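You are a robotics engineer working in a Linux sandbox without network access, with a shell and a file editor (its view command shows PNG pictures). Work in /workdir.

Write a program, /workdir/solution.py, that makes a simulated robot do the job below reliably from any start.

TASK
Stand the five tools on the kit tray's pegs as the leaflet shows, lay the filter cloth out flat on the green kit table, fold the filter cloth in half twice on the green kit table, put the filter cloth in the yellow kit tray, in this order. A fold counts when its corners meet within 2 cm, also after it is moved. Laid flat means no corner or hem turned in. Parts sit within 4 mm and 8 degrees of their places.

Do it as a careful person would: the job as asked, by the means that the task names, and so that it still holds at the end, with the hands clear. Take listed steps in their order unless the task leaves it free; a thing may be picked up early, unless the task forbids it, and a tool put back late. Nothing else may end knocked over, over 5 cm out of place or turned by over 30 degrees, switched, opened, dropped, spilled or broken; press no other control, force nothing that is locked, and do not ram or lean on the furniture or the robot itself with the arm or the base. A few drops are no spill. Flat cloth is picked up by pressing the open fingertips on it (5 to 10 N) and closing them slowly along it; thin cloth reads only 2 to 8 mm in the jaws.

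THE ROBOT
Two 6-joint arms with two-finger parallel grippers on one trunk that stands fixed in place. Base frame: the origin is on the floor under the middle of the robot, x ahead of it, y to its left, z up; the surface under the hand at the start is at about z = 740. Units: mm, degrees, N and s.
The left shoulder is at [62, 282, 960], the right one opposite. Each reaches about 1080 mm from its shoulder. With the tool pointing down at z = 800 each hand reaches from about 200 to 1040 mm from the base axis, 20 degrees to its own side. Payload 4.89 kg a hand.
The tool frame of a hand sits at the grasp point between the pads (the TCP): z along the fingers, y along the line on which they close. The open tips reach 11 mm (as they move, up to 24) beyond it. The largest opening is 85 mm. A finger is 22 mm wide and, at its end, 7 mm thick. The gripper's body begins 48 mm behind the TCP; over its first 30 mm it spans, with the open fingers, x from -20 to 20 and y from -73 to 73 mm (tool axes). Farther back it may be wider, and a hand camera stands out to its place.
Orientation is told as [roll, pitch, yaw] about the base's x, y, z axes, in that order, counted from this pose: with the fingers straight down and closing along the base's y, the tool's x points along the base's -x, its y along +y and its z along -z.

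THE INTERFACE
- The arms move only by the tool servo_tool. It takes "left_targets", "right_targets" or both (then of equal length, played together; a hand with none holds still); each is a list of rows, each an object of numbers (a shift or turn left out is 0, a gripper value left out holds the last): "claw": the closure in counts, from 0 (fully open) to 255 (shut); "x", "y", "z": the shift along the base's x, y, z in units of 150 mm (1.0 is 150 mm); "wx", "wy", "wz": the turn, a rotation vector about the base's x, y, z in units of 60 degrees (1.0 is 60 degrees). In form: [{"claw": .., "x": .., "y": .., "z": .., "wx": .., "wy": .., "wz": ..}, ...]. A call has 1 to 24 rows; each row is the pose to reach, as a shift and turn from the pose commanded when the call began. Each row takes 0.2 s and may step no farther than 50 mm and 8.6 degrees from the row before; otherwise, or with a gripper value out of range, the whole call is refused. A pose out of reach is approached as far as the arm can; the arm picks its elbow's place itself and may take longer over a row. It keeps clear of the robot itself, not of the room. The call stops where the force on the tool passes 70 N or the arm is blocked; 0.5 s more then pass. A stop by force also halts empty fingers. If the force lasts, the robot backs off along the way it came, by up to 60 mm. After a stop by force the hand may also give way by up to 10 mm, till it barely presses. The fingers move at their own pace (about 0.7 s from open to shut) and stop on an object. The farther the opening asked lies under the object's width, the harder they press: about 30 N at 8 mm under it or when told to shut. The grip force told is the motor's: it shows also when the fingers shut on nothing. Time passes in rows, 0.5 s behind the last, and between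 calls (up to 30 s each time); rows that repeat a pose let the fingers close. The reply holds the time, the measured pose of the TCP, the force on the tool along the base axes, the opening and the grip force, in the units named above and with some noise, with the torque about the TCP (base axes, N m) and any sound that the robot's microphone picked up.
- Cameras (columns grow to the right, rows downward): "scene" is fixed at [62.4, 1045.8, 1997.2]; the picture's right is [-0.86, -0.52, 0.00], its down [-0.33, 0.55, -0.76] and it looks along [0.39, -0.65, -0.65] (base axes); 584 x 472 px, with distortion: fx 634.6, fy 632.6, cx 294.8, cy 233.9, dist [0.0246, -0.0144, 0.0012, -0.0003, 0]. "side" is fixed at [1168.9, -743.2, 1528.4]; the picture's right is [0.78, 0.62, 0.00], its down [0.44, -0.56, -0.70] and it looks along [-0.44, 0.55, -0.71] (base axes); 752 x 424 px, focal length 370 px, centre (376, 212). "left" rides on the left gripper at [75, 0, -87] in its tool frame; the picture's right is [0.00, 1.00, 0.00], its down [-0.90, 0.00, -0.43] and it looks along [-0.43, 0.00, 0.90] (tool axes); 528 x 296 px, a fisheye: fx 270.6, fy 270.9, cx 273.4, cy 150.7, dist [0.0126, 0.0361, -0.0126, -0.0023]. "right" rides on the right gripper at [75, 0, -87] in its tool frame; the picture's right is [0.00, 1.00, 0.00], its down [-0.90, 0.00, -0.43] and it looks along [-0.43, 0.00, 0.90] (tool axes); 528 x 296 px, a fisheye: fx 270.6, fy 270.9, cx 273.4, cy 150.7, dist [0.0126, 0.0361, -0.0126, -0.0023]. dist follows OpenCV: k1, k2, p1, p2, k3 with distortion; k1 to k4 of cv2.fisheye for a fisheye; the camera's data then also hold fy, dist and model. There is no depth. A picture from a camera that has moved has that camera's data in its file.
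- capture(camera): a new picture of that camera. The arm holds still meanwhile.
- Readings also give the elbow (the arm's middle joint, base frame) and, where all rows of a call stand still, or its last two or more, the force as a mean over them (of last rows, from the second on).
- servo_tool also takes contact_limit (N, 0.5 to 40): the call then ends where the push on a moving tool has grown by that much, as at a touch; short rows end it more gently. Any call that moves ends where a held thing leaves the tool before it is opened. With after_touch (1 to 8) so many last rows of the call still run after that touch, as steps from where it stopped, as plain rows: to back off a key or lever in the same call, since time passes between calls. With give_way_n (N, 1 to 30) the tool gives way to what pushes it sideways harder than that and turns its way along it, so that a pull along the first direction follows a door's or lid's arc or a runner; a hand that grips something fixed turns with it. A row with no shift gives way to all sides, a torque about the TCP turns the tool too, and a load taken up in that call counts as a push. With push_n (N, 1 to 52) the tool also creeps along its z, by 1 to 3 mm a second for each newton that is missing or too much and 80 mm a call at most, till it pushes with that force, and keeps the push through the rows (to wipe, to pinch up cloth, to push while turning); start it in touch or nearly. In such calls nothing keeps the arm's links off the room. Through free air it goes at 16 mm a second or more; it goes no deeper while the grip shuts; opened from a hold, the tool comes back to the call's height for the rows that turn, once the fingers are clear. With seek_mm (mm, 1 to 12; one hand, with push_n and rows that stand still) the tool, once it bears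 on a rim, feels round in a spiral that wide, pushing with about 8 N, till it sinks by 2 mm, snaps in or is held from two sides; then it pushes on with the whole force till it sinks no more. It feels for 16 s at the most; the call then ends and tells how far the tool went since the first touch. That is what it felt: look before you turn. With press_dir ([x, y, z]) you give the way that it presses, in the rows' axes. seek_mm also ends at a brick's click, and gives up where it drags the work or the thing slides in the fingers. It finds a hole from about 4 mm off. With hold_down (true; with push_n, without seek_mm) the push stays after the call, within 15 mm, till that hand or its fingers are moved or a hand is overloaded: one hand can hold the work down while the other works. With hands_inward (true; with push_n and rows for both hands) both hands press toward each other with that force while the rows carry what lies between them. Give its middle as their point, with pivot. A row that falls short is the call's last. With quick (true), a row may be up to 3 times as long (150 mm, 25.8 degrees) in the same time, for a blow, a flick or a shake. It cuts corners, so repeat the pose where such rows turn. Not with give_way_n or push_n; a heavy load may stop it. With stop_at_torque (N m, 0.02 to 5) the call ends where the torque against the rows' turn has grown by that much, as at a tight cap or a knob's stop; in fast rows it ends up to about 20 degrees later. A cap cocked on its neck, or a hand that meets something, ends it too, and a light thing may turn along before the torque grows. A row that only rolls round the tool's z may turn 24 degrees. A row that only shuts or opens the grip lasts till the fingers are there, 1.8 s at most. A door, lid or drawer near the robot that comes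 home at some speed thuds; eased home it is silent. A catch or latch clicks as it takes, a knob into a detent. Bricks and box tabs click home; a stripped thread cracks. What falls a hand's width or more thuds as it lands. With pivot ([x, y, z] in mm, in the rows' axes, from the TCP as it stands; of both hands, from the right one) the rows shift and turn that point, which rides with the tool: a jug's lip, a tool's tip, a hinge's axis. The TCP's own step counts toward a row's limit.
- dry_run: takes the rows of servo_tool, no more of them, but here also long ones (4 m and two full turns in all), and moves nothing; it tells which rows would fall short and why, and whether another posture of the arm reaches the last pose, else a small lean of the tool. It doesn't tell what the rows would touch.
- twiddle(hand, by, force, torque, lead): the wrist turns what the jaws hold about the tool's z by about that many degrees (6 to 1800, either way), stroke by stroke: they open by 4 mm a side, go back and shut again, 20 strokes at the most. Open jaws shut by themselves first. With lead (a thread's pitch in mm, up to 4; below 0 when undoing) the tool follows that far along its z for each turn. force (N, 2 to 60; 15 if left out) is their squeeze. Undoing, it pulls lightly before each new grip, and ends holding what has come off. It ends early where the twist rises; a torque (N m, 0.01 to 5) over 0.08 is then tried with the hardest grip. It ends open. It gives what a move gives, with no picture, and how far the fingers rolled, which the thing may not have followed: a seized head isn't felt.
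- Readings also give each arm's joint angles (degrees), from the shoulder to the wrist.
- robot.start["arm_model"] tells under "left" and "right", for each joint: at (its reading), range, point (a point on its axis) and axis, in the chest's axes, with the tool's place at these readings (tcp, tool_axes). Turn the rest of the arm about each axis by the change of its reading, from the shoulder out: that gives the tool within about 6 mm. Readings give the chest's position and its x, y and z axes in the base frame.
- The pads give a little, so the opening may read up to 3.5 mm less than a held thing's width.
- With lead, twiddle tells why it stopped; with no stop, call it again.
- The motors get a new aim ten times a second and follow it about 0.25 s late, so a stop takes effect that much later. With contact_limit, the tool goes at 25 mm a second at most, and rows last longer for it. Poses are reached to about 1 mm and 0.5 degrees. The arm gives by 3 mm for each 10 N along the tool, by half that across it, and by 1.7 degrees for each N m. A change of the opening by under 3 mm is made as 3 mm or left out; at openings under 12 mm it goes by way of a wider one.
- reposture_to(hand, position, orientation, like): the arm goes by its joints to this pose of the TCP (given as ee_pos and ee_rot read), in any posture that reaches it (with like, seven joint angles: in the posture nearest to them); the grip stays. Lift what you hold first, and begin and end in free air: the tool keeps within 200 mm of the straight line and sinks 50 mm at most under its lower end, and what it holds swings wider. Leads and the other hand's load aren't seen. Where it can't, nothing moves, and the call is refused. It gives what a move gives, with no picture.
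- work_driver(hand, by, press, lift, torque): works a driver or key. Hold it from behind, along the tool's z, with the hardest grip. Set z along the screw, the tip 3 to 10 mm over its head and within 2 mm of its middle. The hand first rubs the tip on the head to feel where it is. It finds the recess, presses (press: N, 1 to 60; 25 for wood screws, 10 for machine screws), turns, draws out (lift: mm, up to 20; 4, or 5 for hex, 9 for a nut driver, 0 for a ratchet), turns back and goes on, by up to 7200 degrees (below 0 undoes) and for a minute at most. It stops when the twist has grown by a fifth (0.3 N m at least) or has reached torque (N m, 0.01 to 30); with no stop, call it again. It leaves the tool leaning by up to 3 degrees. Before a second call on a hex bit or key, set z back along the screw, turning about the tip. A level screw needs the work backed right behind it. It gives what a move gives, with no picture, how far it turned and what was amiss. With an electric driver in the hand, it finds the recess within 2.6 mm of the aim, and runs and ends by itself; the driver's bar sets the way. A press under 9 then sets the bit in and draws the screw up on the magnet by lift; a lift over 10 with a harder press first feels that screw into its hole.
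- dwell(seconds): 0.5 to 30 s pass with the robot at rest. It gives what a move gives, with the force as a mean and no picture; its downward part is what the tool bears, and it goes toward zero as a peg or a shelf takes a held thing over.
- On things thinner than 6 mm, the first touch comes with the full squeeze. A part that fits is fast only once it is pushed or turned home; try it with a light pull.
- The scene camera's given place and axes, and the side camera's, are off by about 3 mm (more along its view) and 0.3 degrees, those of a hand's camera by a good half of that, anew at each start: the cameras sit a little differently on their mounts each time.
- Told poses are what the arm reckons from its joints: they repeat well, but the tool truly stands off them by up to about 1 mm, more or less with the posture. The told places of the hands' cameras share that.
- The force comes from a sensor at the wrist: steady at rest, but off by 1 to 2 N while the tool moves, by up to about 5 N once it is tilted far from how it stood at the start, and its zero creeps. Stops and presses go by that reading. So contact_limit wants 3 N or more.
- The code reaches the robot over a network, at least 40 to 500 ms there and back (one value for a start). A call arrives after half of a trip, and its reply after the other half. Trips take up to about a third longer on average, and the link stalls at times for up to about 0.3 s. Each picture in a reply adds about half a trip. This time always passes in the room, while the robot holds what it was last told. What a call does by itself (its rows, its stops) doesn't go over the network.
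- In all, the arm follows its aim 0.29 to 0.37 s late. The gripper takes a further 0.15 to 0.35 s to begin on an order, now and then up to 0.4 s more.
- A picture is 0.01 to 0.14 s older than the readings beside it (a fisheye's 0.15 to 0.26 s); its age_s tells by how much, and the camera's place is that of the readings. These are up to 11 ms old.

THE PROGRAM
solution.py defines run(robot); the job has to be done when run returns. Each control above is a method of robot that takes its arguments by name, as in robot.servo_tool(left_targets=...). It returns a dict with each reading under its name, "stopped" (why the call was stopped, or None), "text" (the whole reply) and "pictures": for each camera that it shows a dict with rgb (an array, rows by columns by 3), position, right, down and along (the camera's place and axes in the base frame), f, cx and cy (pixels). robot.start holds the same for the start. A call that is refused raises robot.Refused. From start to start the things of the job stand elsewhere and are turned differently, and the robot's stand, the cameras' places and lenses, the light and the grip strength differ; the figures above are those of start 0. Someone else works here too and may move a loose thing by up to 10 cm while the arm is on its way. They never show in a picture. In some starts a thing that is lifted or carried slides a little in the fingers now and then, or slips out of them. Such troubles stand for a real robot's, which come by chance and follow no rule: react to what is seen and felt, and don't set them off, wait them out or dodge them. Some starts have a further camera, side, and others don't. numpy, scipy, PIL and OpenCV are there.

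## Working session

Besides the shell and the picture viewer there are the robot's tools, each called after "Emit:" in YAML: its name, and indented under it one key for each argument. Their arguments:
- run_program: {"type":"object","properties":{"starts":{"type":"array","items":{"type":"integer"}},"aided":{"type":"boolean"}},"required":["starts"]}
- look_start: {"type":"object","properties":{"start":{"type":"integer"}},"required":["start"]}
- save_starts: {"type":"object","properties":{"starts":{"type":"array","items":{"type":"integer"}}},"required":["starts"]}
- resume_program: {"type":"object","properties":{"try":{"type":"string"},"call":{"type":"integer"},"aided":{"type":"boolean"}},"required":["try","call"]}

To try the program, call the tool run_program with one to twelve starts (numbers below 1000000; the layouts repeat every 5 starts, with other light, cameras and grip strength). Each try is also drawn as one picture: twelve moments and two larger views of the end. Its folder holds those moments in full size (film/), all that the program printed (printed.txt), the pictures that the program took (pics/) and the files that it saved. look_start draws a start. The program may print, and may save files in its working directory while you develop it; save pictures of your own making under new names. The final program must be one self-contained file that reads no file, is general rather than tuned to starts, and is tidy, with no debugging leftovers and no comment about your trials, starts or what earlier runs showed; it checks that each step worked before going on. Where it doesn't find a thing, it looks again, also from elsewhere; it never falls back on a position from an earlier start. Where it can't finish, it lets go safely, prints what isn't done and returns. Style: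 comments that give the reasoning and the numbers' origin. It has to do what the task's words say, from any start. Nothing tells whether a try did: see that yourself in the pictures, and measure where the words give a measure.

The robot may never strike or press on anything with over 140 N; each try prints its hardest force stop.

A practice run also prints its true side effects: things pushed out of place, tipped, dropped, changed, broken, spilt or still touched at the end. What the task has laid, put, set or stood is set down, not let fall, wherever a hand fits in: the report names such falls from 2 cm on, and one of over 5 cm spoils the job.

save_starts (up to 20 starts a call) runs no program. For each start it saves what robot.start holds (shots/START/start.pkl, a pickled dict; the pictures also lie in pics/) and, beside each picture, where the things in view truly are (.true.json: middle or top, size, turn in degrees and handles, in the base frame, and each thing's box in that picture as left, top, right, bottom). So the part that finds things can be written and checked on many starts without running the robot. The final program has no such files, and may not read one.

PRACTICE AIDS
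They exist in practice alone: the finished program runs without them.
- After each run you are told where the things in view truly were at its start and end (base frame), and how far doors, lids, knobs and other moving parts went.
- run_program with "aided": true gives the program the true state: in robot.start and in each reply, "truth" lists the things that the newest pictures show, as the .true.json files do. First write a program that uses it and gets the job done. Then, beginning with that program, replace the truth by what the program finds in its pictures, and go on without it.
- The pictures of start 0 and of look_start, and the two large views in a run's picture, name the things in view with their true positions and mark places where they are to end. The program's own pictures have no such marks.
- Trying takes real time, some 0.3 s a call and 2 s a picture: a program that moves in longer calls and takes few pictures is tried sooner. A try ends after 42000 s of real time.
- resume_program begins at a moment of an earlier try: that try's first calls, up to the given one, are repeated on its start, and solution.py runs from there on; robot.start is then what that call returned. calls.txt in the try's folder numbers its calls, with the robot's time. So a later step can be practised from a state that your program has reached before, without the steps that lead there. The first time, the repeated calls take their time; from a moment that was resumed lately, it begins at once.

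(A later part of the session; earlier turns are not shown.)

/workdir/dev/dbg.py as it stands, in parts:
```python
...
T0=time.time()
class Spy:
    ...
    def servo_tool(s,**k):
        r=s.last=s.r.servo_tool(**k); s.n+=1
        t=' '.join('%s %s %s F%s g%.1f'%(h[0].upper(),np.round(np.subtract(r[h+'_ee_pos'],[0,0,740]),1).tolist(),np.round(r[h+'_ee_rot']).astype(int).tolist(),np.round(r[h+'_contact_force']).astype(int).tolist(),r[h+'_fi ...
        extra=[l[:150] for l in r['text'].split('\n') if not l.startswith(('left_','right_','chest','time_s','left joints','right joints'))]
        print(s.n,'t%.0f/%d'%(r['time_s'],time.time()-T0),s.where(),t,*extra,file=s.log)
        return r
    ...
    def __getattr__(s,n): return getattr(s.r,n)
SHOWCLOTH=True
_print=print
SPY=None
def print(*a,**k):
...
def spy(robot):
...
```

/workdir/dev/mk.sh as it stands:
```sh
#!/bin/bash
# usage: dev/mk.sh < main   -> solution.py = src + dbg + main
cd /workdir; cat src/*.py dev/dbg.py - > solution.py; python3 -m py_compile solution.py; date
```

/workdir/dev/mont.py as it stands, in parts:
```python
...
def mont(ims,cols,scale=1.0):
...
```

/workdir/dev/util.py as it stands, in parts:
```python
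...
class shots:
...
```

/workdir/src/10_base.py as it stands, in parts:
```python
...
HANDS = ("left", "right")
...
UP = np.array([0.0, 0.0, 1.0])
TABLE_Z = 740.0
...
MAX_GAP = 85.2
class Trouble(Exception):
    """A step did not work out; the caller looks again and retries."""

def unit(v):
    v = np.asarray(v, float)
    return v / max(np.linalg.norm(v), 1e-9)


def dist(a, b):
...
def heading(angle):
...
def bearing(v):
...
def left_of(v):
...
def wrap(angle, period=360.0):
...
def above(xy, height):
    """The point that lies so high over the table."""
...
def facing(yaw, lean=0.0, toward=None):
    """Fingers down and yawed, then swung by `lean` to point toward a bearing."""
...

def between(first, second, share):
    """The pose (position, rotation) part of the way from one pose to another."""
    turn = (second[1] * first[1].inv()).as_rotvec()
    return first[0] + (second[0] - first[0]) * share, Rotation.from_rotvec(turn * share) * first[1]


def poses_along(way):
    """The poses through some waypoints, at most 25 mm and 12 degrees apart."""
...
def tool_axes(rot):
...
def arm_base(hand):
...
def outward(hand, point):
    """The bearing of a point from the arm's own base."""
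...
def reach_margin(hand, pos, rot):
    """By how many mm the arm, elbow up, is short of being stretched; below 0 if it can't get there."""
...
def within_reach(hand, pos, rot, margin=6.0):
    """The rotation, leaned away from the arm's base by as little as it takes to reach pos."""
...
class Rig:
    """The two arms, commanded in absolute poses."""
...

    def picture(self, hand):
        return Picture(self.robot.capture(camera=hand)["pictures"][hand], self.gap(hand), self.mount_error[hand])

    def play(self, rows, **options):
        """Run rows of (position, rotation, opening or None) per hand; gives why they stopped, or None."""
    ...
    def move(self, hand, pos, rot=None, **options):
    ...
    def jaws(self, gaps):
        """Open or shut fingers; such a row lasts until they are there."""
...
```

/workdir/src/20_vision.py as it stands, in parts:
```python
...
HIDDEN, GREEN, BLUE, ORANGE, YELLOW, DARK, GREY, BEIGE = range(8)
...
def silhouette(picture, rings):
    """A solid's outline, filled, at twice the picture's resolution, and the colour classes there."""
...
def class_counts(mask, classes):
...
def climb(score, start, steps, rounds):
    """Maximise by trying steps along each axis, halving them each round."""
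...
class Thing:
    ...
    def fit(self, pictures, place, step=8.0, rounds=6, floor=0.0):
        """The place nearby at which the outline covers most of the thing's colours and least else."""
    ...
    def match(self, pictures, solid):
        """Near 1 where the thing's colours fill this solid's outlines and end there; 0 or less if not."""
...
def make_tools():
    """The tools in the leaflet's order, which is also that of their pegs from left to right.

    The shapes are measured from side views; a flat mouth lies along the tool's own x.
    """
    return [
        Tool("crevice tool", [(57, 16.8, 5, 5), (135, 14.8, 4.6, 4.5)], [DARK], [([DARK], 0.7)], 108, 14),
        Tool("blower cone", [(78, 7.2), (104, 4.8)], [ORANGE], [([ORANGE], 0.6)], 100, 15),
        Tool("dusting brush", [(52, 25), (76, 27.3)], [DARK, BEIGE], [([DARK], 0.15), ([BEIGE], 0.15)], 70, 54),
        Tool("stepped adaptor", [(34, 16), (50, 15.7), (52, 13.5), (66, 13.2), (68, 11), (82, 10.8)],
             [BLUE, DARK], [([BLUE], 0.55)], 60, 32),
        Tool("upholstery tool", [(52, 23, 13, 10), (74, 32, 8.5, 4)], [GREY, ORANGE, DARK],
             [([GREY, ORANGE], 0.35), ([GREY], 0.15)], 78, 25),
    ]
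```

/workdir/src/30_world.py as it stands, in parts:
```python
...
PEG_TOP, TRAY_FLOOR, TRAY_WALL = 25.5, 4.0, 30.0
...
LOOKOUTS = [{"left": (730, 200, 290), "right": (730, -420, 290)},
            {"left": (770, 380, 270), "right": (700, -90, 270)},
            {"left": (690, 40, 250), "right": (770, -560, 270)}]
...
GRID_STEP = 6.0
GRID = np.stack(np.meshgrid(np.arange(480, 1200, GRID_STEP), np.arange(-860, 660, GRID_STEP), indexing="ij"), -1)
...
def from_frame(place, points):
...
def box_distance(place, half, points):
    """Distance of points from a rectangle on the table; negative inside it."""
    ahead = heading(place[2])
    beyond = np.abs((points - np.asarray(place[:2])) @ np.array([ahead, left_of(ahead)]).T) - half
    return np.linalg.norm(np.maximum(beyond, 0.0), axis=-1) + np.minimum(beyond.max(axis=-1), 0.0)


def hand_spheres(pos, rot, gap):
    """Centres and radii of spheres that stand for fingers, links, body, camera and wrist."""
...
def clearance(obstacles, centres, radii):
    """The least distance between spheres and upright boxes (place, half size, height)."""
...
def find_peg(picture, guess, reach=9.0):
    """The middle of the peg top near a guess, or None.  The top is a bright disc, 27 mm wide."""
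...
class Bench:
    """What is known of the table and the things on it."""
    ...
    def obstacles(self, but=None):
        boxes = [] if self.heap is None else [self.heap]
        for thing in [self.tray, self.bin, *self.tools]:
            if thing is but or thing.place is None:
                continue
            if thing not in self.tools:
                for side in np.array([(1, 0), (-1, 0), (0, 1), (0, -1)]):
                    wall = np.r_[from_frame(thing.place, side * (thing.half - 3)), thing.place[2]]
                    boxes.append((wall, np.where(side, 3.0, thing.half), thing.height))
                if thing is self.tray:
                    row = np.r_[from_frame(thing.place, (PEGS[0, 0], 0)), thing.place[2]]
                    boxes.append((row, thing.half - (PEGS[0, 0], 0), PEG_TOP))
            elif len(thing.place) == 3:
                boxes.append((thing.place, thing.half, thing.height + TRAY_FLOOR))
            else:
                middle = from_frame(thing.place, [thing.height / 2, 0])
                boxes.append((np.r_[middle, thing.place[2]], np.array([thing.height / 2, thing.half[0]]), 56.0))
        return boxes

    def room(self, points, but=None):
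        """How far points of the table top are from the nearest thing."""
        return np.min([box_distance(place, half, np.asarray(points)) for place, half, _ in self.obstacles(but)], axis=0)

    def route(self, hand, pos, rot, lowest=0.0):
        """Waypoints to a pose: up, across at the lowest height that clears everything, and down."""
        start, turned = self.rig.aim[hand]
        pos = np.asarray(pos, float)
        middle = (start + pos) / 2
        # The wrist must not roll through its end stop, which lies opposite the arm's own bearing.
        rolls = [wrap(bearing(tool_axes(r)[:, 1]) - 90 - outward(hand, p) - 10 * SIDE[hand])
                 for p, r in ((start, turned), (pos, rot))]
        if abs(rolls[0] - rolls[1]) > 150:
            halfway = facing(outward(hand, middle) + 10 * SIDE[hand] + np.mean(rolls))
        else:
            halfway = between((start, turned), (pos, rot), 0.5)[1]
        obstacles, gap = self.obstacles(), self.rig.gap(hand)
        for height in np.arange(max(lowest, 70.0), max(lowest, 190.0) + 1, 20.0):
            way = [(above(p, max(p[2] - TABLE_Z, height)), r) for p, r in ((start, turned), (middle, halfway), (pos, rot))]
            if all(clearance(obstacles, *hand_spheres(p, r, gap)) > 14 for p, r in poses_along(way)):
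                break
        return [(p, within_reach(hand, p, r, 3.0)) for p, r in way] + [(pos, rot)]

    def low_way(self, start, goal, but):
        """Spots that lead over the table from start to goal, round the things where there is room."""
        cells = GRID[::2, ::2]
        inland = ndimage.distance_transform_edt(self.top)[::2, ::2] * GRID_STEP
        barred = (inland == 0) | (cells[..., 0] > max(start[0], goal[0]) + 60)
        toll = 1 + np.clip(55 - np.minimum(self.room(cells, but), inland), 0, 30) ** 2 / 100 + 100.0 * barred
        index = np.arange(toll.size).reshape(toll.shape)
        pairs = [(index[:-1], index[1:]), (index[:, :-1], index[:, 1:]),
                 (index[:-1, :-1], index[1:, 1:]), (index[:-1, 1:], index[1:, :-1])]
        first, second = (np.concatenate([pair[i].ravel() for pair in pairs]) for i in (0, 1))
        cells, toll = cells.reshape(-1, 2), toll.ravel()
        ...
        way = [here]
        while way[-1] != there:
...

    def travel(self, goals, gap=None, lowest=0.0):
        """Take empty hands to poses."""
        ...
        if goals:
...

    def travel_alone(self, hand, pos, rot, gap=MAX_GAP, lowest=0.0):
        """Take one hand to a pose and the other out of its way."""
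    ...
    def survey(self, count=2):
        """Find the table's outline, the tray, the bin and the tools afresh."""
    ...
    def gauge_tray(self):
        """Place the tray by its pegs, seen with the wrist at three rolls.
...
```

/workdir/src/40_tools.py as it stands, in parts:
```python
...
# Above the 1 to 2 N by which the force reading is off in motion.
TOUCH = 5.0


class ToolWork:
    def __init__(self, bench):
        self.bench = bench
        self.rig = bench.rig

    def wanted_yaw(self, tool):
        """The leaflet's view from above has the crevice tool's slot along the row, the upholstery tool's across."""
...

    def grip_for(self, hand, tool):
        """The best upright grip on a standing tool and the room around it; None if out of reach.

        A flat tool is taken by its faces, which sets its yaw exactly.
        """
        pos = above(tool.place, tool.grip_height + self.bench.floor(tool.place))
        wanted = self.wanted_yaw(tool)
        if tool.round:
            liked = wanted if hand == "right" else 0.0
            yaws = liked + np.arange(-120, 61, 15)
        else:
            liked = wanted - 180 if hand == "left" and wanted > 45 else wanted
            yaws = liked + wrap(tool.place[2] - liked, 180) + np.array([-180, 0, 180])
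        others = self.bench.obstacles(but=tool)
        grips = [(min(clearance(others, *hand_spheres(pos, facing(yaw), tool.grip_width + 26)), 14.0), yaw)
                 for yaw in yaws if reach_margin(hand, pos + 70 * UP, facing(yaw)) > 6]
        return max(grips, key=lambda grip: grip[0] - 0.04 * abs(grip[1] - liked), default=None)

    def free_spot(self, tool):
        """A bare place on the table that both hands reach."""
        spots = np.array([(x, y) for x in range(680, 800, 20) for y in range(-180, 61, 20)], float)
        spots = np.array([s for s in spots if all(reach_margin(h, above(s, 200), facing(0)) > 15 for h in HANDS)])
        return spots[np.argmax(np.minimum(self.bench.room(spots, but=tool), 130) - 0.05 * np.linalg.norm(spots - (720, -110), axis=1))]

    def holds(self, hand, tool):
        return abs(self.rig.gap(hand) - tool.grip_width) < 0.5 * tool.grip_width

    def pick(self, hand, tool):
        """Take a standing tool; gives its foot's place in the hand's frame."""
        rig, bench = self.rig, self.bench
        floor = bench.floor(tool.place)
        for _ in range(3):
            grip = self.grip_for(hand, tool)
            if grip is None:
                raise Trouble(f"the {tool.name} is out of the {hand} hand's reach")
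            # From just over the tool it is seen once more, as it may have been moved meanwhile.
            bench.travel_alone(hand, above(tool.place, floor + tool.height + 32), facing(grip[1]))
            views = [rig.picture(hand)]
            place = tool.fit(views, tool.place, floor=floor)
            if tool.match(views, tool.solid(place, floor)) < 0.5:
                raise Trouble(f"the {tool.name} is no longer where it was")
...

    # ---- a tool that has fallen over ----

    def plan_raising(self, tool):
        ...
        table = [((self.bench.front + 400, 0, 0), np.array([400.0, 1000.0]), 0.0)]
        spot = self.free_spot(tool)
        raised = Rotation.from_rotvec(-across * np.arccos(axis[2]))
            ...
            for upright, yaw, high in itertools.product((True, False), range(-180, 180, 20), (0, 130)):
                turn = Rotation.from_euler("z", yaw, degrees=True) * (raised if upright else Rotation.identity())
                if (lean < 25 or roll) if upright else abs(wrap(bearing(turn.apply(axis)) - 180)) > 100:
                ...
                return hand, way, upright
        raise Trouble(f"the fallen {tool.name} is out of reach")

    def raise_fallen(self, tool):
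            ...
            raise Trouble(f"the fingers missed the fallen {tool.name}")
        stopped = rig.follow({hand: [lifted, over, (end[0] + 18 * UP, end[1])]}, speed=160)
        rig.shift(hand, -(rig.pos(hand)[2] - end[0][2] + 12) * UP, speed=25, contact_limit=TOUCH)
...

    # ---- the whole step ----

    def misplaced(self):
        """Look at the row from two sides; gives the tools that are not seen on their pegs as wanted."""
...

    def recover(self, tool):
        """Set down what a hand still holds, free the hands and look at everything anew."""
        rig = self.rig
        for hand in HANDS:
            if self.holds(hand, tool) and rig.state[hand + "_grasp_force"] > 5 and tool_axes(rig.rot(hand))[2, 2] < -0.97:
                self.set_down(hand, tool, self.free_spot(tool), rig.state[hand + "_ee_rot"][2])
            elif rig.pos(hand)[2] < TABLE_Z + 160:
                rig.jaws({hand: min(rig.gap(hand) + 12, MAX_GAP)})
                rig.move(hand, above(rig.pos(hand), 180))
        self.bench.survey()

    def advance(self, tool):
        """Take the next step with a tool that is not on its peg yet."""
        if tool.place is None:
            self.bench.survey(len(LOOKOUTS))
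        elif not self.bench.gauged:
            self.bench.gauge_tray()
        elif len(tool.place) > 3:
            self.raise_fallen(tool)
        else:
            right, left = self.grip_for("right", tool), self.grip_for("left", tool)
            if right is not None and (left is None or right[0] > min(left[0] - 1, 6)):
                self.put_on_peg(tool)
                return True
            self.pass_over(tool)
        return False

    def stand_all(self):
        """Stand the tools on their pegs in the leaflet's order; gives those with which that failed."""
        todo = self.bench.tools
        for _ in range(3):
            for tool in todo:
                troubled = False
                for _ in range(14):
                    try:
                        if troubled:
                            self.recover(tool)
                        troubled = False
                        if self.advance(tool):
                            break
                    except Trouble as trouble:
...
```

```bash
cd /workdir; grep -c "held thing left" runs/00[4-7]*/printed.txt; sed -n 612,624p runs/009_start0/log.txt | cut -c1-260; python3 - <<'E'
f='src/30_world.py'; s=open(f).read()
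a=s.index("    def room(self"); b=s.index("    def route(self")
s=s[:a]+'''    def room(self, points, but=None):
        """How far points of the table top are from the nearest thing."""
        boxes = [(box.place, box.half, 0) for box in (self.tray, self.bin) if box.place is not None]
        return np.min([box_distance(place, half, np.asarray(points)) for place, half, _ in boxes + self.obstacles(but)], axis=0)

'''+s[b:]
a=s.index("    def low_way(self"); b=s.index("    def travel(self")
s=s[:a]+'''    def low_way(self, start, goal, tool):
        """Spots, 24 mm apart, that lead a tool round the other things and keep it off the table's edge."""
        radius = min(tool.half.max(), 28.0)
        inland = ndimage.distance_transform_edt(self.top) * GRID_STEP
        toll = 1 + np.clip(130 - inland, 0, None) ** 2 / 1200 + 500.0 * (GRID[..., 0] > max(start[0], goal[0]) + 60)
        for place, half, height in self.obstacles(but=tool):
            apart = box_distance(place, half, GRID) - radius
            toll += (height / 45) ** 2 * (np.clip(40 - apart, 0, 35) ** 2 / 700 + 8.0 * (apart < 6))
        index = np.arange(toll.size).reshape(toll.shape)
        pairs = [(index[:-1], index[1:]), (index[:, :-1], index[:, 1:]),
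                 (index[:-1, :-1], index[1:, 1:]), (index[:-1, 1:], index[1:, :-1])]
        first, second = (np.concatenate([pair[i].ravel() for pair in pairs]) for i in (0, 1))
        cells, toll = GRID.reshape(-1, 2), toll.ravel()
        cost = np.linalg.norm(cells[first] - cells[second], axis=1) * (toll[first] + toll[second])
        here, there = (np.linalg.norm(cells - p[:2], axis=1).argmin() for p in (start, goal))
        graph = sparse.coo_matrix((cost, (first, second)), shape=(len(cells), len(cells)))
        _, onward = csgraph.dijkstra(graph, directed=False, indices=there, return_predecessors=True)
        way = [here]
        while way[-1] != there:
            way.append(onward[way[-1]])
        line = ndimage.uniform_filter1d(np.vstack([start[:2], start[:2], cells[way[1:-1]], goal, goal]), 3, axis=0)
        run = np.r_[0.0, np.linalg.norm(np.diff(line, axis=0), axis=1).cumsum()]
        marks = np.linspace(0.0, run[-1], 2 + int(run[-1] / 24))
        return np.stack([np.interp(marks, run, column) for column in line.T], -1)

'''+s[b:]
open(f,'w').write(s)

f='src/10_base.py'; s=open(f).read()
s=s.replace('''    def picture(self, hand):
''','''    def wrench(self, hand):
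        """Force (N) and torque (N mm) on the tool at rest."""
        self.play({hand: [(*self.aim[hand], None)] * 2})
        return np.array([self.force(hand), 1000.0 * np.array(self.state[hand + "_ft_torque"])])

    def picture(self, hand):
''')
s=s.replace('''def between(first''','''def yawed(angle):
    return Rotation.from_euler("z", angle, degrees=True)


def yaw_of(rot):
    """A hand's yaw, read off the line on which its fingers close."""
    return wrap(bearing(rot.apply([0.0, 1.0, 0.0])) - 90)


def between(first''')
open(f,'w').write(s)

f='src/40_tools.py'; s=open(f).read()
a=s.index("    def grip_for(self"); b=s.index("    # ---- a tool that has fallen")
s=s[:a]+'''    def grip_for(self, hand, tool):
        """The hand's rotation for the best grip on a standing tool; None if it can't reach or has no room.

        A flat tool is taken by its faces, which sets its yaw exactly.  A far one is reached by leaning
        the hand about the line on which the fingers close, which leaves the pads upright.
        """
        pos = above(tool.place, tool.grip_height + self.bench.floor(tool.place))
        over = pos + (tool.height - tool.grip_height + 34) * UP
        yaws = outward(hand, pos) + np.arange(-90, 91, 15) if tool.round else tool.place[2] + np.array([0, 180])
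        others = self.bench.obstacles(but=tool)
        grips = []
        for yaw, lean in itertools.product(yaws, range(0, 31, 5)):
            rot = facing(yaw, lean)
            room = clearance(others, *hand_spheres(pos, rot, tool.grip_width + 22))
            if reach_margin(hand, over, rot) > 8 and room > (-3 if self.bench.floor(tool.place) or hand == "left" else 3):
                grips.append((min(room, 14.0) - 0.2 * lean - 0.03 * abs(wrap(yaw - self.wanted_yaw(tool))), rot))
        return max(grips, key=lambda grip: grip[0], default=(0, None))[1]

    def free_spot(self, tool, near):
        """A bare place on the table that both hands reach."""
        spots = np.array([(x, y) for x in range(700, 820, 20) for y in range(-180, 61, 20)], float)
        spots = np.array([s for s in spots if all(reach_margin(h, above(s, 190), facing(0)) > 10 for h in HANDS)])
        return spots[np.argmax(np.minimum(self.bench.room(spots, but=tool), 120) - 0.05 * np.linalg.norm(spots - near, axis=1))]

    def holds(self, hand, tool):
        return abs(self.rig.gap(hand) - tool.grip_width) < 0.4 * tool.grip_width

    def pick(self, hand, tool):
        """Take a standing tool and lift it clear."""
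        rig, bench = self.rig, self.bench
        floor = bench.floor(tool.place)
        for _ in range(3):
            rot = self.grip_for(hand, tool)
            if rot is None:
                raise Trouble(f"the {tool.name} is out of the {hand} hand's reach")
            # From just over the tool it is seen once more, as it may have been moved meanwhile.
            bench.travel_alone(hand, above(tool.place[:2] - 70 * tool_axes(rot)[:2, 2], floor + tool.height + 32), rot)
            views = [rig.picture(hand)]
            place = tool.fit(views, tool.place, floor=floor)
            if tool.match(views, tool.solid(place, floor)) < 0.5:
                raise Trouble(f"the {tool.name} is no longer where it was")
            moved, tool.place = dist(place[:2], tool.place[:2]), place
            if moved < 10:
                break
        if not tool.round:
            rot = yawed(wrap(tool.place[2] - yaw_of(rot), 180)) * rot
        rig.move(hand, above(tool.place, floor + tool.height + 28), rot, gap=tool.grip_width + 22)
        if rig.move(hand, above(tool.place, floor + tool.grip_height), contact_limit=TOUCH):
            raise Trouble(f"the fingers touched something on the way down to the {tool.name}")
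        rig.jaws({hand: 0.0})
        if not self.holds(hand, tool):
            raise Trouble(f"the fingers missed the {tool.name}")
        self.held = hand

    def foot_in_hand(self, hand, tool, picture):
        """By how much the foot of a held tool has slid along the pads, as a shift on the table."""
        pos, turned = self.rig.pos(hand), yawed(yaw_of(self.rig.rot(hand)))

        def solid(seat):
            rings = tool.rings @ Rotation.from_euler("y", seat[1], degrees=True).as_matrix().T
            return pos + (rings + [seat[0], 0, -tool.grip_height]) @ turned.as_matrix().T
        seat = climb(lambda s: class_counts(*silhouette(picture, solid(s))) @ tool.weights, [0, 0], [4, 4], 5)
        print(tool.name, "seat", seat, tool.match([picture], solid(seat)))  # DBG
        if abs(seat[1]) > 12 or abs(seat[0]) > 14:
            raise Trouble(f"the {tool.name} hangs askew in the {hand} hand")
        # The picture tells the shift to about 1.5 mm, so a lesser one is no news.
        return turned.apply([seat[0] * (abs(seat[0]) > 2.5), 0, 0])[:2]

    def carry(self, hand, tool, spots, yaw, last=0.0):
        """Take the held tool to some spots in turn and bring the hand to a yaw.

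        Its foot stays as low as clears everything, so that it has little way to fall and to roll if it slips.
        """
        rig = self.rig
        start, rot = rig.aim[hand]
        obstacles = self.bench.obstacles(but=tool)
        spots = np.vstack([self.bench.low_way(start, spots[0], tool), *spots[1:]])
        # The hand turns where there is most room.
        shares = np.r_[0.0, np.clip(self.bench.room(spots[1:], but=tool), 15, 100).cumsum()]
        rots = [yawed(wrap(yaw - yaw_of(rot)) * share / shares[-1]) * rot for share in shares]

        def lowest(spot, rot):
            for foot in np.arange(14.0, 160.0, 6.0) + self.bench.floor(spot):
                load = tool.solid(np.r_[spot, yaw_of(rot)], foot)[:, ::2].reshape(-1, 3)
                load = np.vstack([load, (load[:12] + above(spot, foot)) / 2])
                hand_room = clearance(obstacles, *hand_spheres(above(spot, foot + tool.grip_height), rot, rig.gap(hand)))
                if min(clearance(obstacles, load - 4 * UP, 0.0), hand_room) > 4:
                    break
            return foot
        feet = np.array([lowest(spot, rot) for spot, rot in zip(spots, rots)])
        feet = ndimage.maximum_filter1d(np.r_[feet[:-1], max(feet[-1], last)], 3)
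        feet = (feet - 14.0 * np.abs(np.subtract.outer(range(len(feet)), range(len(feet))))).max(axis=1)
        way = [(above(spot, foot + tool.grip_height), rot) for spot, foot, rot in zip(spots, feet, rots)]
        stopped = rig.follow({hand: [(pos, within_reach(hand, pos, rot)) for pos, rot in way]}, speed=145)
        if stopped or not self.holds(hand, tool):
            raise Trouble(stopped or f"the {tool.name} has left the {hand} hand")

    def let_go(self, hand, tool):
        """Open by a little only, as neighbours may stand close, and rise clear of the tool."""
        self.held = None
        self.rig.jaws({hand: min(self.rig.gap(hand) + 10, MAX_GAP)})
        pos = self.rig.aim[hand][0] + (tool.height - tool.grip_height + 45) * UP
        self.rig.move(hand, pos, within_reach(hand, pos, self.rig.aim[hand][1]), speed=150)

    def set_down(self, hand, tool, spot, yaw):
        self.carry(hand, tool, [spot], yaw)
        self.rig.move(hand, above(spot, tool.grip_height - 8), speed=25, contact_limit=TOUCH)
        self.let_go(hand, tool)
        tool.place = np.r_[spot, yaw]

    def pass_over(self, tool):
        """The left hand stands the tool within the right one's reach."""
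        self.pick("left", tool)
        yaw = yaw_of(self.rig.aim["left"][1])
        if tool_axes(self.rig.aim["left"][1])[2, 2] < -0.99 and not tool.round:
            yaw += wrap(self.wanted_yaw(tool) - yaw, 180)
        self.set_down("left", tool, self.free_spot(tool, (780, -60)), yaw)

    def put_on_peg(self, tool):
        rig, bench = self.rig, self.bench
        self.pick("right", tool)
        yaw, peg = self.wanted_yaw(tool), bench.peg(tool)
        ahead = heading(bench.tray.place[2])
        # With the peg off to one side of the fingers, one picture shows both it and the held tool.
        spots = [peg - 75 * ahead] if tool.name != "upholstery tool" else [peg - 85 * ahead + 10 * left_of(ahead),
                                                                           peg - 85 * ahead - 30 * left_of(ahead),
                                                                           peg - 65 * left_of(ahead)]
        spots[-1] = spots[-1] + 25 * heading(yaw)
        self.carry("right", tool, spots, yaw, TRAY_WALL + 12)
        picture = rig.picture("right")
        aim = peg - self.foot_in_hand("right", tool, picture)
        found = find_peg(picture, peg)
        print(tool.name, "peg", None if found is None else found - peg)  # DBG
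        if found is None or dist(found, peg) > 3:
            bench.gauged = False
            raise Trouble("the peg is no longer where it was")
        self.feel_onto_peg(tool, aim)
        self.let_go("right", tool)
        tool.place = np.r_[peg, yaw]

    def feel_onto_peg(self, tool, aim):
        """Lower the held tool over its peg, which it fits to about 1 mm.

        The tray is loose and would follow a rubbing search.  So if the socket's rim lands on the peg, the
        torque tells on which side it bears, and the tool is lifted and put down a little farther that way.
        """
        rig = self.rig
        hover = tool.grip_height + TRAY_WALL + 12
        for _ in range(9):
            rot = rig.aim["right"][1]
            stopped = rig.follow({"right": [(above(rig.aim["right"][0], hover), rot), (above(aim, hover), rot)]}, speed=130)
            rig.move("right", above(aim, tool.grip_height - 4), speed=20, contact_limit=TOUCH)
            if stopped or not self.holds("right", tool):
                raise Trouble(stopped or f"the {tool.name} has left the right hand")
            if rig.pos("right")[2] - TABLE_Z - tool.grip_height < PEG_TOP - 8:
                return
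            hover = rig.pos("right")[2] - TABLE_Z + 2.5
            rig.move("right", above(aim, hover - 5))
            borne = rig.wrench("right")
            rig.move("right", above(aim, hover))
            force, torque = borne - rig.wrench("right")
            torque = torque + np.cross(tool.grip_height * UP, force)
            print("tap", aim, hover - 2.5 - tool.grip_height, force, torque, left_of(torque) / max(force[2], 1))  # DBG
            aim = aim + 1.3 * unit(left_of(torque))
        raise Trouble(f"the {tool.name} does not go onto its peg")

'''+s[b:]
s=s.replace("""        self.rig = bench.rig
""","""        self.rig = bench.rig
        self.held = None
""")
s=s.replace("spot = self.free_spot(tool)","spot = self.free_spot(tool, (730, -110))")
s=s.replace('Rotation.from_euler("z", yaw, degrees=True) * (raised','yawed(yaw) * (raised')
a=s.index("        stopped = rig.follow({hand: [lifted, over"); b=s.index("    # ---- the whole step")
s=s[:a]+'''        stopped = rig.follow({hand: [lifted, over, (end[0] + 18 * UP, end[1])]}, speed=140)
        if stopped:
            raise Trouble(stopped)
        rig.move(hand, end[0] - 12 * UP, speed=25, contact_limit=TOUCH)
        self.withdraw(hand, 60.0)
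        bench.survey(1)

    def withdraw(self, hand, gap):
        """Open the fingers, draw them back along their length and rise."""
        self.rig.jaws({hand: min(gap, MAX_GAP)})
        pos, rot = self.rig.aim[hand]
        back = pos - 50 * tool_axes(rot)[:, 2] + 10 * UP
        self.rig.follow({hand: [(p, within_reach(hand, p, rot)) for p, _ in
                                poses_along([(pos, rot), (back, rot), (above(back, max(back[2] - TABLE_Z, 170)), rot)])]})

'''+s[b:]
a=s.index("    def recover(self")
s=s[:a]+'''    def recover(self, tool):
        """Set down what a hand still holds, free the hands and look at everything anew."""
        rig, hand = self.rig, self.held
        if hand is not None and self.holds(hand, tool):
            self.set_down(hand, tool, self.free_spot(tool, (780, -160)), yaw_of(rig.aim[hand][1]))
        self.held = None
        for hand in HANDS:
            if rig.pos(hand)[2] < TABLE_Z + 160:
                self.withdraw(hand, rig.gap(hand) + 12)
        self.bench.survey()

    def stand(self, tool):
        """Work on a tool until it is on its peg, or can't be found or reached."""
        troubled, in_vain = False, 0
        for _ in range(30):
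            try:
                if troubled:
                    self.recover(tool)
                troubled = False
                if tool.place is None:
                    self.bench.survey(len(LOOKOUTS))
                    if tool.place is None:
                        raise Beyond(f"the {tool.name} is not in sight")
                elif not self.bench.gauged:
                    self.bench.gauge_tray()
                elif len(tool.place) > 3:
                    self.raise_fallen(tool)
                elif self.grip_for("right", tool) is None:
                    self.pass_over(tool)
                else:
                    return self.put_on_peg(tool)
            except Trouble as trouble:
                print(f"{tool.name}: {trouble}")
                troubled = True
                in_vain += isinstance(trouble, Beyond)
                if in_vain == 2:
                    break
        self.recover(tool)

    def stand_all(self):
        """Stand the tools on their pegs in the leaflet's order; gives those with which that failed."""
        todo = self.bench.tools
        for again in (False, True):
            if again:
                self.bench.survey()
            for tool in todo:
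                self.stand(tool)
            todo = self.misplaced()
            if not todo:
                break
        return todo
'''
s=s.replace('''raise Trouble(f"the {tool.name} is out of the {hand} hand's reach")''','''raise Beyond(f"the {tool.name} is out of the {hand} hand's reach")''').replace('''raise Trouble(f"the fallen {tool.name} is out of reach")''','''raise Beyond(f"the fallen {tool.name} is out of reach")''')
open(f,'w').write(s)
f='src/10_base.py'; s=open(f).read()
s=s.replace('''def unit(v):''','''class Beyond(Trouble):
    """A thing is out of sight or of reach, which trying again will hardly mend."""


def unit(v):''')
open(f,'w').write(s)
f='src/20_vision.py'; s=open(f).read()
s=s.replace("[([BLUE], 0.55)], 60, 32)","[([BLUE], 0.55)], 60, 28)").replace("([GREY], 0.15)], 78, 25)","([GREY], 0.15)], 78, 29)")
open(f,'w').write(s)
f='dev/dbg.py'; s=open(f).read()
s=s.replace("""        r=s.last=s.r.servo_tool(**k); s.n+=1
""","""        if time.time()-T0>LIMIT: raise SystemError('dev time limit')
        r=s.last=s.r.servo_tool(**k); s.n+=1
""").replace("SHOWCLOTH=True","SHOWCLOTH=True\nLIMIT=1200")
s=s.replace("extra=[l[:150] for","extra=[l.replace('the force on the tool changed by as much as was asked','TOUCH').split('; the commanded')[0][:150] for")
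open(f,'w').write(s)
E
cat > tmp/t.py <<'E'
import sys,time,json,glob; sys.path.insert(0,'dev')
from util import *
class FR(Rig):
    def __init__(s): s.aim={}; s.g=20
    def gap(s,h): return s.g
    def follow(s,paths,**k):
        for h,w in paths.items():
            s.way=w; s.h=h; s.aim[h]=w[-1]
ims=[]
for run,st in ((9,0),(8,1),(8,2),(8,4)):
    S=shots(run,st); P=[S[i] for i in range(4)]
    r=FR(); b=Bench(r); b.look_over=lambda c:P; b.survey(); w=ToolWork(b)
    im=np.full((480,1100,3),255,np.uint8); px=lambda p:np.stack([500-np.asarray(p)[...,1],1080-np.asarray(p)[...,0]],-1).round().astype(np.int32)
    for pl,hf,h in b.obstacles(): cv2.polylines(im,[px(from_frame(pl,hf*np.array([(1,1),(1,-1),(-1,-1),(-1,1)])))],True,(0,0,0))
    for k,T in enumerate(b.tools):
        t=time.time(); r.g=T.grip_width
        h='right' if w.grip_for('right',T) is not None else 'left'; rot=w.grip_for(h,T)
        r.aim[h]=(above(T.place,T.grip_height),rot); lean=np.degrees(np.arccos(-tool_axes(rot)[2,2]))
        w.carry(h,T,[w.free_spot(T,(780,-60)) if h=='left' else b.peg(T)-[75,-25]],w.wanted_yaw(T) if h=='right' else yaw_of(rot))
        ft=[int(p[2]-740-T.grip_height) for p,_ in r.way]; ex=max(abs(np.degrees(np.arccos(-tool_axes(q)[2,2]))-lean) for _,q in r.way)
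        print(st,T.name[:7],h,round(yaw_of(rot)),round(lean),'max foot',max(ft),'rows',len(ft),'extra lean',round(ex),round(time.time()-t,1))
        for (p,_),f in zip(r.way,ft): cv2.circle(im,tuple(px(p).tolist()),2 if f<25 else 5,[(0,0,0),(0,120,255),(0,160,0),(255,0,0),(0,0,255)][k],-1)
        T.place=np.r_[b.peg(T),w.wanted_yaw(T)]
    ims.append(cv2.resize(im,None,fx=.55,fy=.55,interpolation=cv2.INTER_AREA))
cv2.imwrite('tmp/a.png',mont(ims,2))
E
python3 tmp/t.py
```

```text
runs/004_start0/printed.txt:0
runs/005_start0/printed.txt:0
runs/006_start0/printed.txt:0
runs/007_start0/printed.txt:0
584 t998/4231 carry<put_on_peg R [930.8,-588.0,126.3] [-1,-3,1] F[0,0,-1] g30.4
585 t999/4235 carry<put_on_peg R [960.0,-589.3,126.2] [-1,-4,1] F[0,0,-1] g30.4
586 PIC 229 right put_on_peg<advance
# upholstery tool seat [-2.   1.5  0.5] [-2.  -1.8  4.8] peg [0.6 0.6]
587 t1001/4244 put_on_peg<advance R [933.7,-524.4,116.0] [0,0,1] F[0,-1,-2] g30.4
588 t1003/4256 put_on_peg<advance R [934.0,-524.8,82.8] [0,0,1] F[0,0,1] g30.4 stopped in row 9 (right hand): the force on the tool changed by as much as was asked; the commanded pose now lies on the row's line, as far along as t
589 t1005/4263 put_on_peg<advance R [933.9,-524.7,82.8] [0,0,1] F[1,1,10] g30.4
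590 t1006/4272 jaws<let_go R [934.0,-525.2,83.2] [0,0,1] F[0,-2,2] g44.0
591 t1008/4277 let_go<put_on_peg R [933.2,-524.5,116.7] [0,0,1] F[0,0,-1] g44.4
592 t1009/4280 misplaced<stand_all R [895.0,-488.3,200.2] [0,0,1] F[0,0,0] g85.2
593 PIC 230 right misplaced<stand_all
594 t1011/4287 misplaced<stand_all R [893.2,-367.8,200.5] [0,0,2] F[0,-1,0] g85.2
595 PIC 231 right misplaced<stand_all
0 crevice left 123 0 max foot 14 rows 19 extra lean 0 0.1
0 blower  right 94 10 max foot 42 rows 36 extra lean 23 0.2
0 dusting right 74 15 max foot 44 rows 32 extra lean 9 0.2
0 stepped right 88 0 max foot 42 rows 30 extra lean 0 0.2
0 upholst right 30 5 max foot 44 rows 31 extra lean 0 0.1
1 crevice left 70 0 max foot 14 rows 22 extra lean 0 0.1/workdir/tmp/t.py:20: RuntimeWarning: invalid value encountered in arccos
  ft=[int(p[2]-740-T.grip_height) for p,_ in r.way]; ex=max(abs(np.degrees(np.arccos(-tool_axes(q)[2,2]))-lean) for _,q in r.way)
/workdir/tmp/t.py:18: RuntimeWarning: invalid value encountered in arccos
  r.aim[h]=(above(T.place,T.grip_height),rot); lean=np.degrees(np.arccos(-tool_axes(rot)[2,2]))
Traceback (most recent call last):
  File "/workdir/tmp/t.py", line 21, in <module>
    print(st,T.name[:7],h,round(yaw_of(rot)),round(lean),'max foot',max(ft),'rows',len(ft),'extra lean',round(ex),round(time.time()-t,1))
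                                             ~~~~~^^^^^^
ValueError: cannot convert float NaN to integer
```

View /workdir/tmp/a.png

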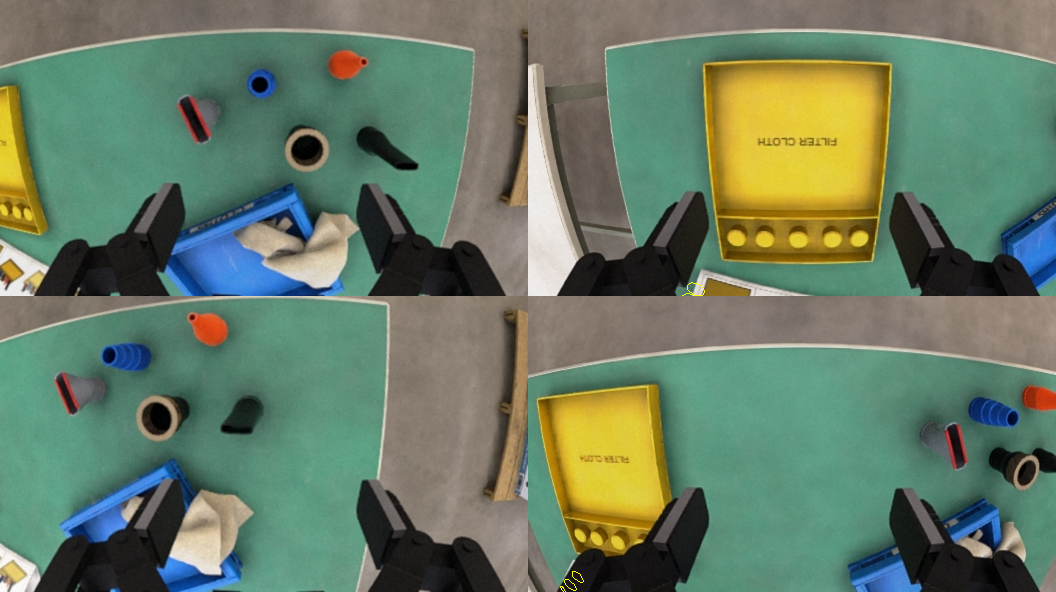

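```bash
cd /workdir; python3 - <<'E'
f='src/40_tools.py'; s=open(f).read()
s=s.replace("""        over = pos + (tool.height - tool.grip_height + 34) * UP
""","""        over = pos + (tool.height - tool.grip_height + 34) * UP
        way = self.bench.low_way(tool.place, MEETING, tool)
        farthest = above(max(way, key=lambda spot: dist(spot, arm_base(hand)[:2])), tool.grip_height + 20)
""")
s=s.replace("""            room = clearance(others, *hand_spheres(pos, rot, tool.grip_width + 22))
            if reach_margin(hand, over, rot) > 8 and room > (-3 if self.bench.floor(tool.place) or hand == "left" else 3):
""","""            if reach_margin(hand, over, rot) < 8 or reach_margin(hand, farthest, rot) < 16:
                continue
            room = clearance(others, *hand_spheres(pos, rot, tool.grip_width + 22))
            if room > (3 if hand == "right" and tool.place[1] > 0 else -3):
""")
s=s.replace("TOUCH = 5.0\n","TOUCH = 5.0\n# Both hands reach this spot, and it is well away from the table's edge.\nMEETING = np.array([780.0, -70.0])\n").replace("(780, -60))","MEETING)")
open(f,'w').write(s)
E
sed -i 's/np.arccos(-tool_axes(\([a-z]*\))\[2,2\])/np.arccos(min(1,-tool_axes(\1)[2,2]))/g' tmp/t.py; python3 tmp/t.py
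```

```text
0 crevice left 123 0 max foot 14 rows 19 extra lean 0 0.3
0 blower  left 77 0 max foot 14 rows 25 extra lean 0 0.4
0 dusting right 74 30 max foot 44 rows 32 extra lean 0 0.3
0 stepped right 88 0 max foot 42 rows 30 extra lean 0 0.3
0 upholst right 30 5 max foot 44 rows 31 extra lean 0 0.2
1 crevice left 70 0 max foot 14 rows 22 extra lean 0 0.2
1 blower  right 85 10 max foot 42 rows 25 extra lean 0 0.2
1 dusting right 74 20 max foot 56 rows 31 extra lean 0 0.2
1 stepped right 87 0 max foot 44 rows 29 extra lean 0 0.3
1 upholst right -4 0 max foot 42 rows 26 extra lean 0 0.2
2 crevice left 82 0 max foot 92 rows 20 extra lean 0 0.3
2 blower  right 80 10 max foot 42 rows 32 extra lean 0 0.3
2 dusting right 43 15 max foot 44 rows 30 extra lean 0 0.3
2 stepped right 74 10 max foot 44 rows 33 extra lean 0 0.4
2 upholst right 25 0 max foot 44 rows 29 extra lean 0 0.3
4 crevice left 67 0 max foot 14 rows 24 extra lean 0 0.3
4 blower  right 56 10 max foot 42 rows 26 extra lean 0 0.3
4 dusting right 57 25 max foot 44 rows 29 extra lean 0 0.3
4 stepped right 62 10 max foot 44 rows 35 extra lean 0 0.4
4 upholst right -23 0 max foot 44 rows 27 extra lean 0 0.3
```

View /workdir/tmp/a.png

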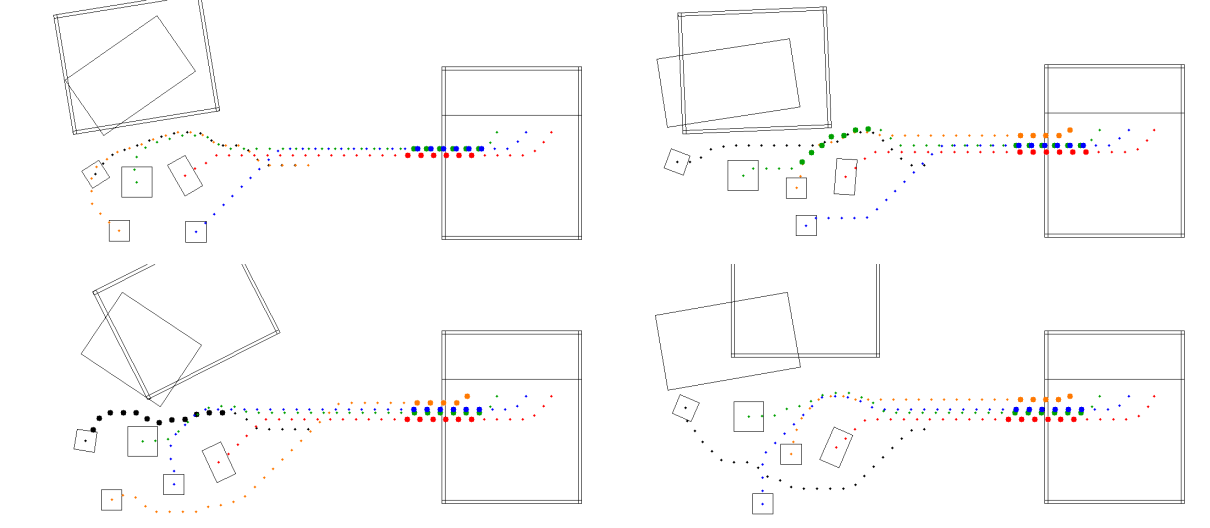

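```bash
cd /workdir; python3 - <<'E'
f='src/30_world.py'; s=open(f).read()
s=s.replace('''    """Distance of points from a rectangle on the table; negative inside it."""
''','''    """Distance of points from a rectangle on the table, or a disc if `half` is one number; negative inside."""
    if np.ndim(half) == 0:
        return np.linalg.norm(points - np.asarray(place[:2]), axis=-1) - half
''')
s=s.replace("boxes.append((thing.place, thing.half, thing.height + TRAY_FLOOR))","boxes.append((thing.place, thing.half[0] if thing.round else thing.half, thing.height + TRAY_FLOOR))")
s=s.replace("np.clip(130 - inland, 0, None) ** 2 / 1200","np.clip(130 - inland, 0, None) ** 2 / 500")
open(f,'w').write(s)
E
sed -i 's/for pl,hf,h in b.obstacles(): cv2.polylines(im,\[px(from_frame(pl,hf\*np.array(\[(1,1),(1,-1),(-1,-1),(-1,1)\])))\]/for pl,hf,h in b.obstacles(): cv2.polylines(im,[px(from_frame(pl,hf*np.array([(1,1),(1,-1),(-1,-1),(-1,1)] if np.ndim(hf) else [heading(a) for a in range(0,360,30)])))]/' tmp/t.py; python3 tmp/t.py | awk '{print $1,$2,$3,$5,$8,$13}' | paste - - - - -
dev/mk.sh <<'E'
def run(robot):
    global SHOWCLOTH,LIMIT
    SHOWCLOTH=False; LIMIT=1300
    rig=Rig(spy(robot)); b=Bench(rig); b.survey()
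    print([t.place for t in b.tools])
    left=ToolWork(b).stand_all(); _print([t.name for t in left])
E
```

```text
0 crevice left 0 14 0	0 blower left 0 14 0	0 dusting right 30 44 0	0 stepped right 0 42 0	0 upholst right 5 44 0
1 crevice left 0 14 0	1 blower right 10 42 0	1 dusting right 20 56 0	1 stepped right 5 44 0	1 upholst right 0 42 0
2 crevice left 0 14 0	2 blower right 10 42 0	2 dusting right 15 44 0	2 stepped right 10 44 0	2 upholst right 0 44 0
4 crevice left 0 14 0	4 blower right 10 42 0	4 dusting right 25 44 0	4 stepped right 10 44 0	4 upholst right 0 44 0
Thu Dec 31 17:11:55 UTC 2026
```

Emit:
run_program:
  starts: [3]
  aided: true

```text
start 3: the program crashed; ended at 375 s after 217 calls; force stops 0; side effects: none; picture: runs/010_start3/film.png
truly, at the start (base frame, mm): crevice tool middle [823.0, 356.0, 807.0], turned -56.0 degrees; blower cone middle [661.0, 290.0, 792.0], turned -73.0 degrees; dusting brush middle [762.0, 231.0, 778.0], turned -73.0 degrees; stepped adaptor middle [751.0, 127.0, 781.0], turned -116.0 degrees; upholstery tool middle [701.0, 38.0, 777.0], turned -79.0 degrees; filter cloth middle [937.0, 258.0, 779.0], its own corners [[881.0, 214.0, 749.0], [935.0, 151.0, 763.0], [999.0, 293.0, 800.0], [906.0, 338.0, 741.0]], 19% lying open; green kit table top [965.0, -100.0, 740.0], turned -90.0 degrees; yellow kit tray top [762.0, -425.0, 744.0], turned -90.0 degrees; cloth bin middle [932.0, 172.0, 762.0], turned -89.0 degrees
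truly, at the end (base frame, mm): crevice tool middle [918.0, -325.0, 811.0], turned 91.0 degrees; blower cone middle [918.0, -369.0, 796.0], turned 32.0 degrees; dusting brush middle [918.0, -423.0, 782.0], turned -46.0 degrees; stepped adaptor middle [751.0, 127.0, 781.0], turned -116.0 degrees; upholstery tool middle [701.0, 38.0, 777.0], turned -79.0 degrees; filter cloth middle [959.0, 259.0, 778.0], its own corners [[904.0, 211.0, 749.0], [959.0, 152.0, 762.0], [1021.0, 296.0, 802.0], [924.0, 336.0, 741.0]], 19% lying open; green kit table top [965.0, -100.0, 740.0], turned -90.0 degrees; yellow kit tray top [763.0, -426.0, 744.0], turned -90.0 degrees; kit tray middle [805.0, -426.0, 755.0], turned -90.0 degrees; tool kit leaflet middle [1152.0, -357.0, 873.0], turned -75.0 degrees
Traceback (most recent call last):
  File "solution.py", line 1175, in run
    left=ToolWork(b).stand_all(); _print([t.name for t in left])
  File "solution.py", line 1121, in stand_all
    self.stand(tool)
    ~~~~~~~~~~^^^^^^
  File "solution.py", line 1105, in stand
    return self.put_on_peg(tool)
           ~~~~~~~~~~~~~~~^^^^^^
  File "solution.py", line 947, in put_on_peg
    self.let_go("right", tool)
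    ~~~~~~~~~~~^^^^^^^^^^^^^^^
  File "solution.py", line 912, in let_go
    self.rig.move(hand, pos, within_reach(hand, pos, self.rig.aim[hand][1]), speed=150)
    ~~~~~~~~~~~~~^^^^^^^^^^^^^^^^^^^^^^^^^^^^^^^^^^^^^^^^^^^^^^^^^^^^^^^^^^^^^^^^^^^^^^
  File "solution.py", line 211, in move
    return self.follow({hand: [(pos, self.aim[hand][1] if rot is None else rot)]}, **options)
           ~~~~~~~~~~~^^^^^^^^^^^^^^^^^^^^^^^^^^^^^^^^^^^^^^^^^^^^^^^^^^^^^^^^^^^^^^^^^^^^^^^
  File "solution.py", line 208, in follow
    return self.play(rows, **options)
           ~~~~~~~~~^^^^^^^^^^^^^^^^^
  File "solution.py", line 180, in play
    self.state = self.robot.servo_tool(**targets, **options)
                 ~~~~~~~~~~~~~~~~~~~~~^^^^^^^^^^^^^^^^^^^^^^
  File "solution.py", line 1140, in servo_tool
    if time.time()-T0>LIMIT: raise SystemError('dev time limit')
                             ^^^^^^^^^^^^^^^^^^^^^^^^^^^^^^^^^^^
SystemError: dev time limit
```

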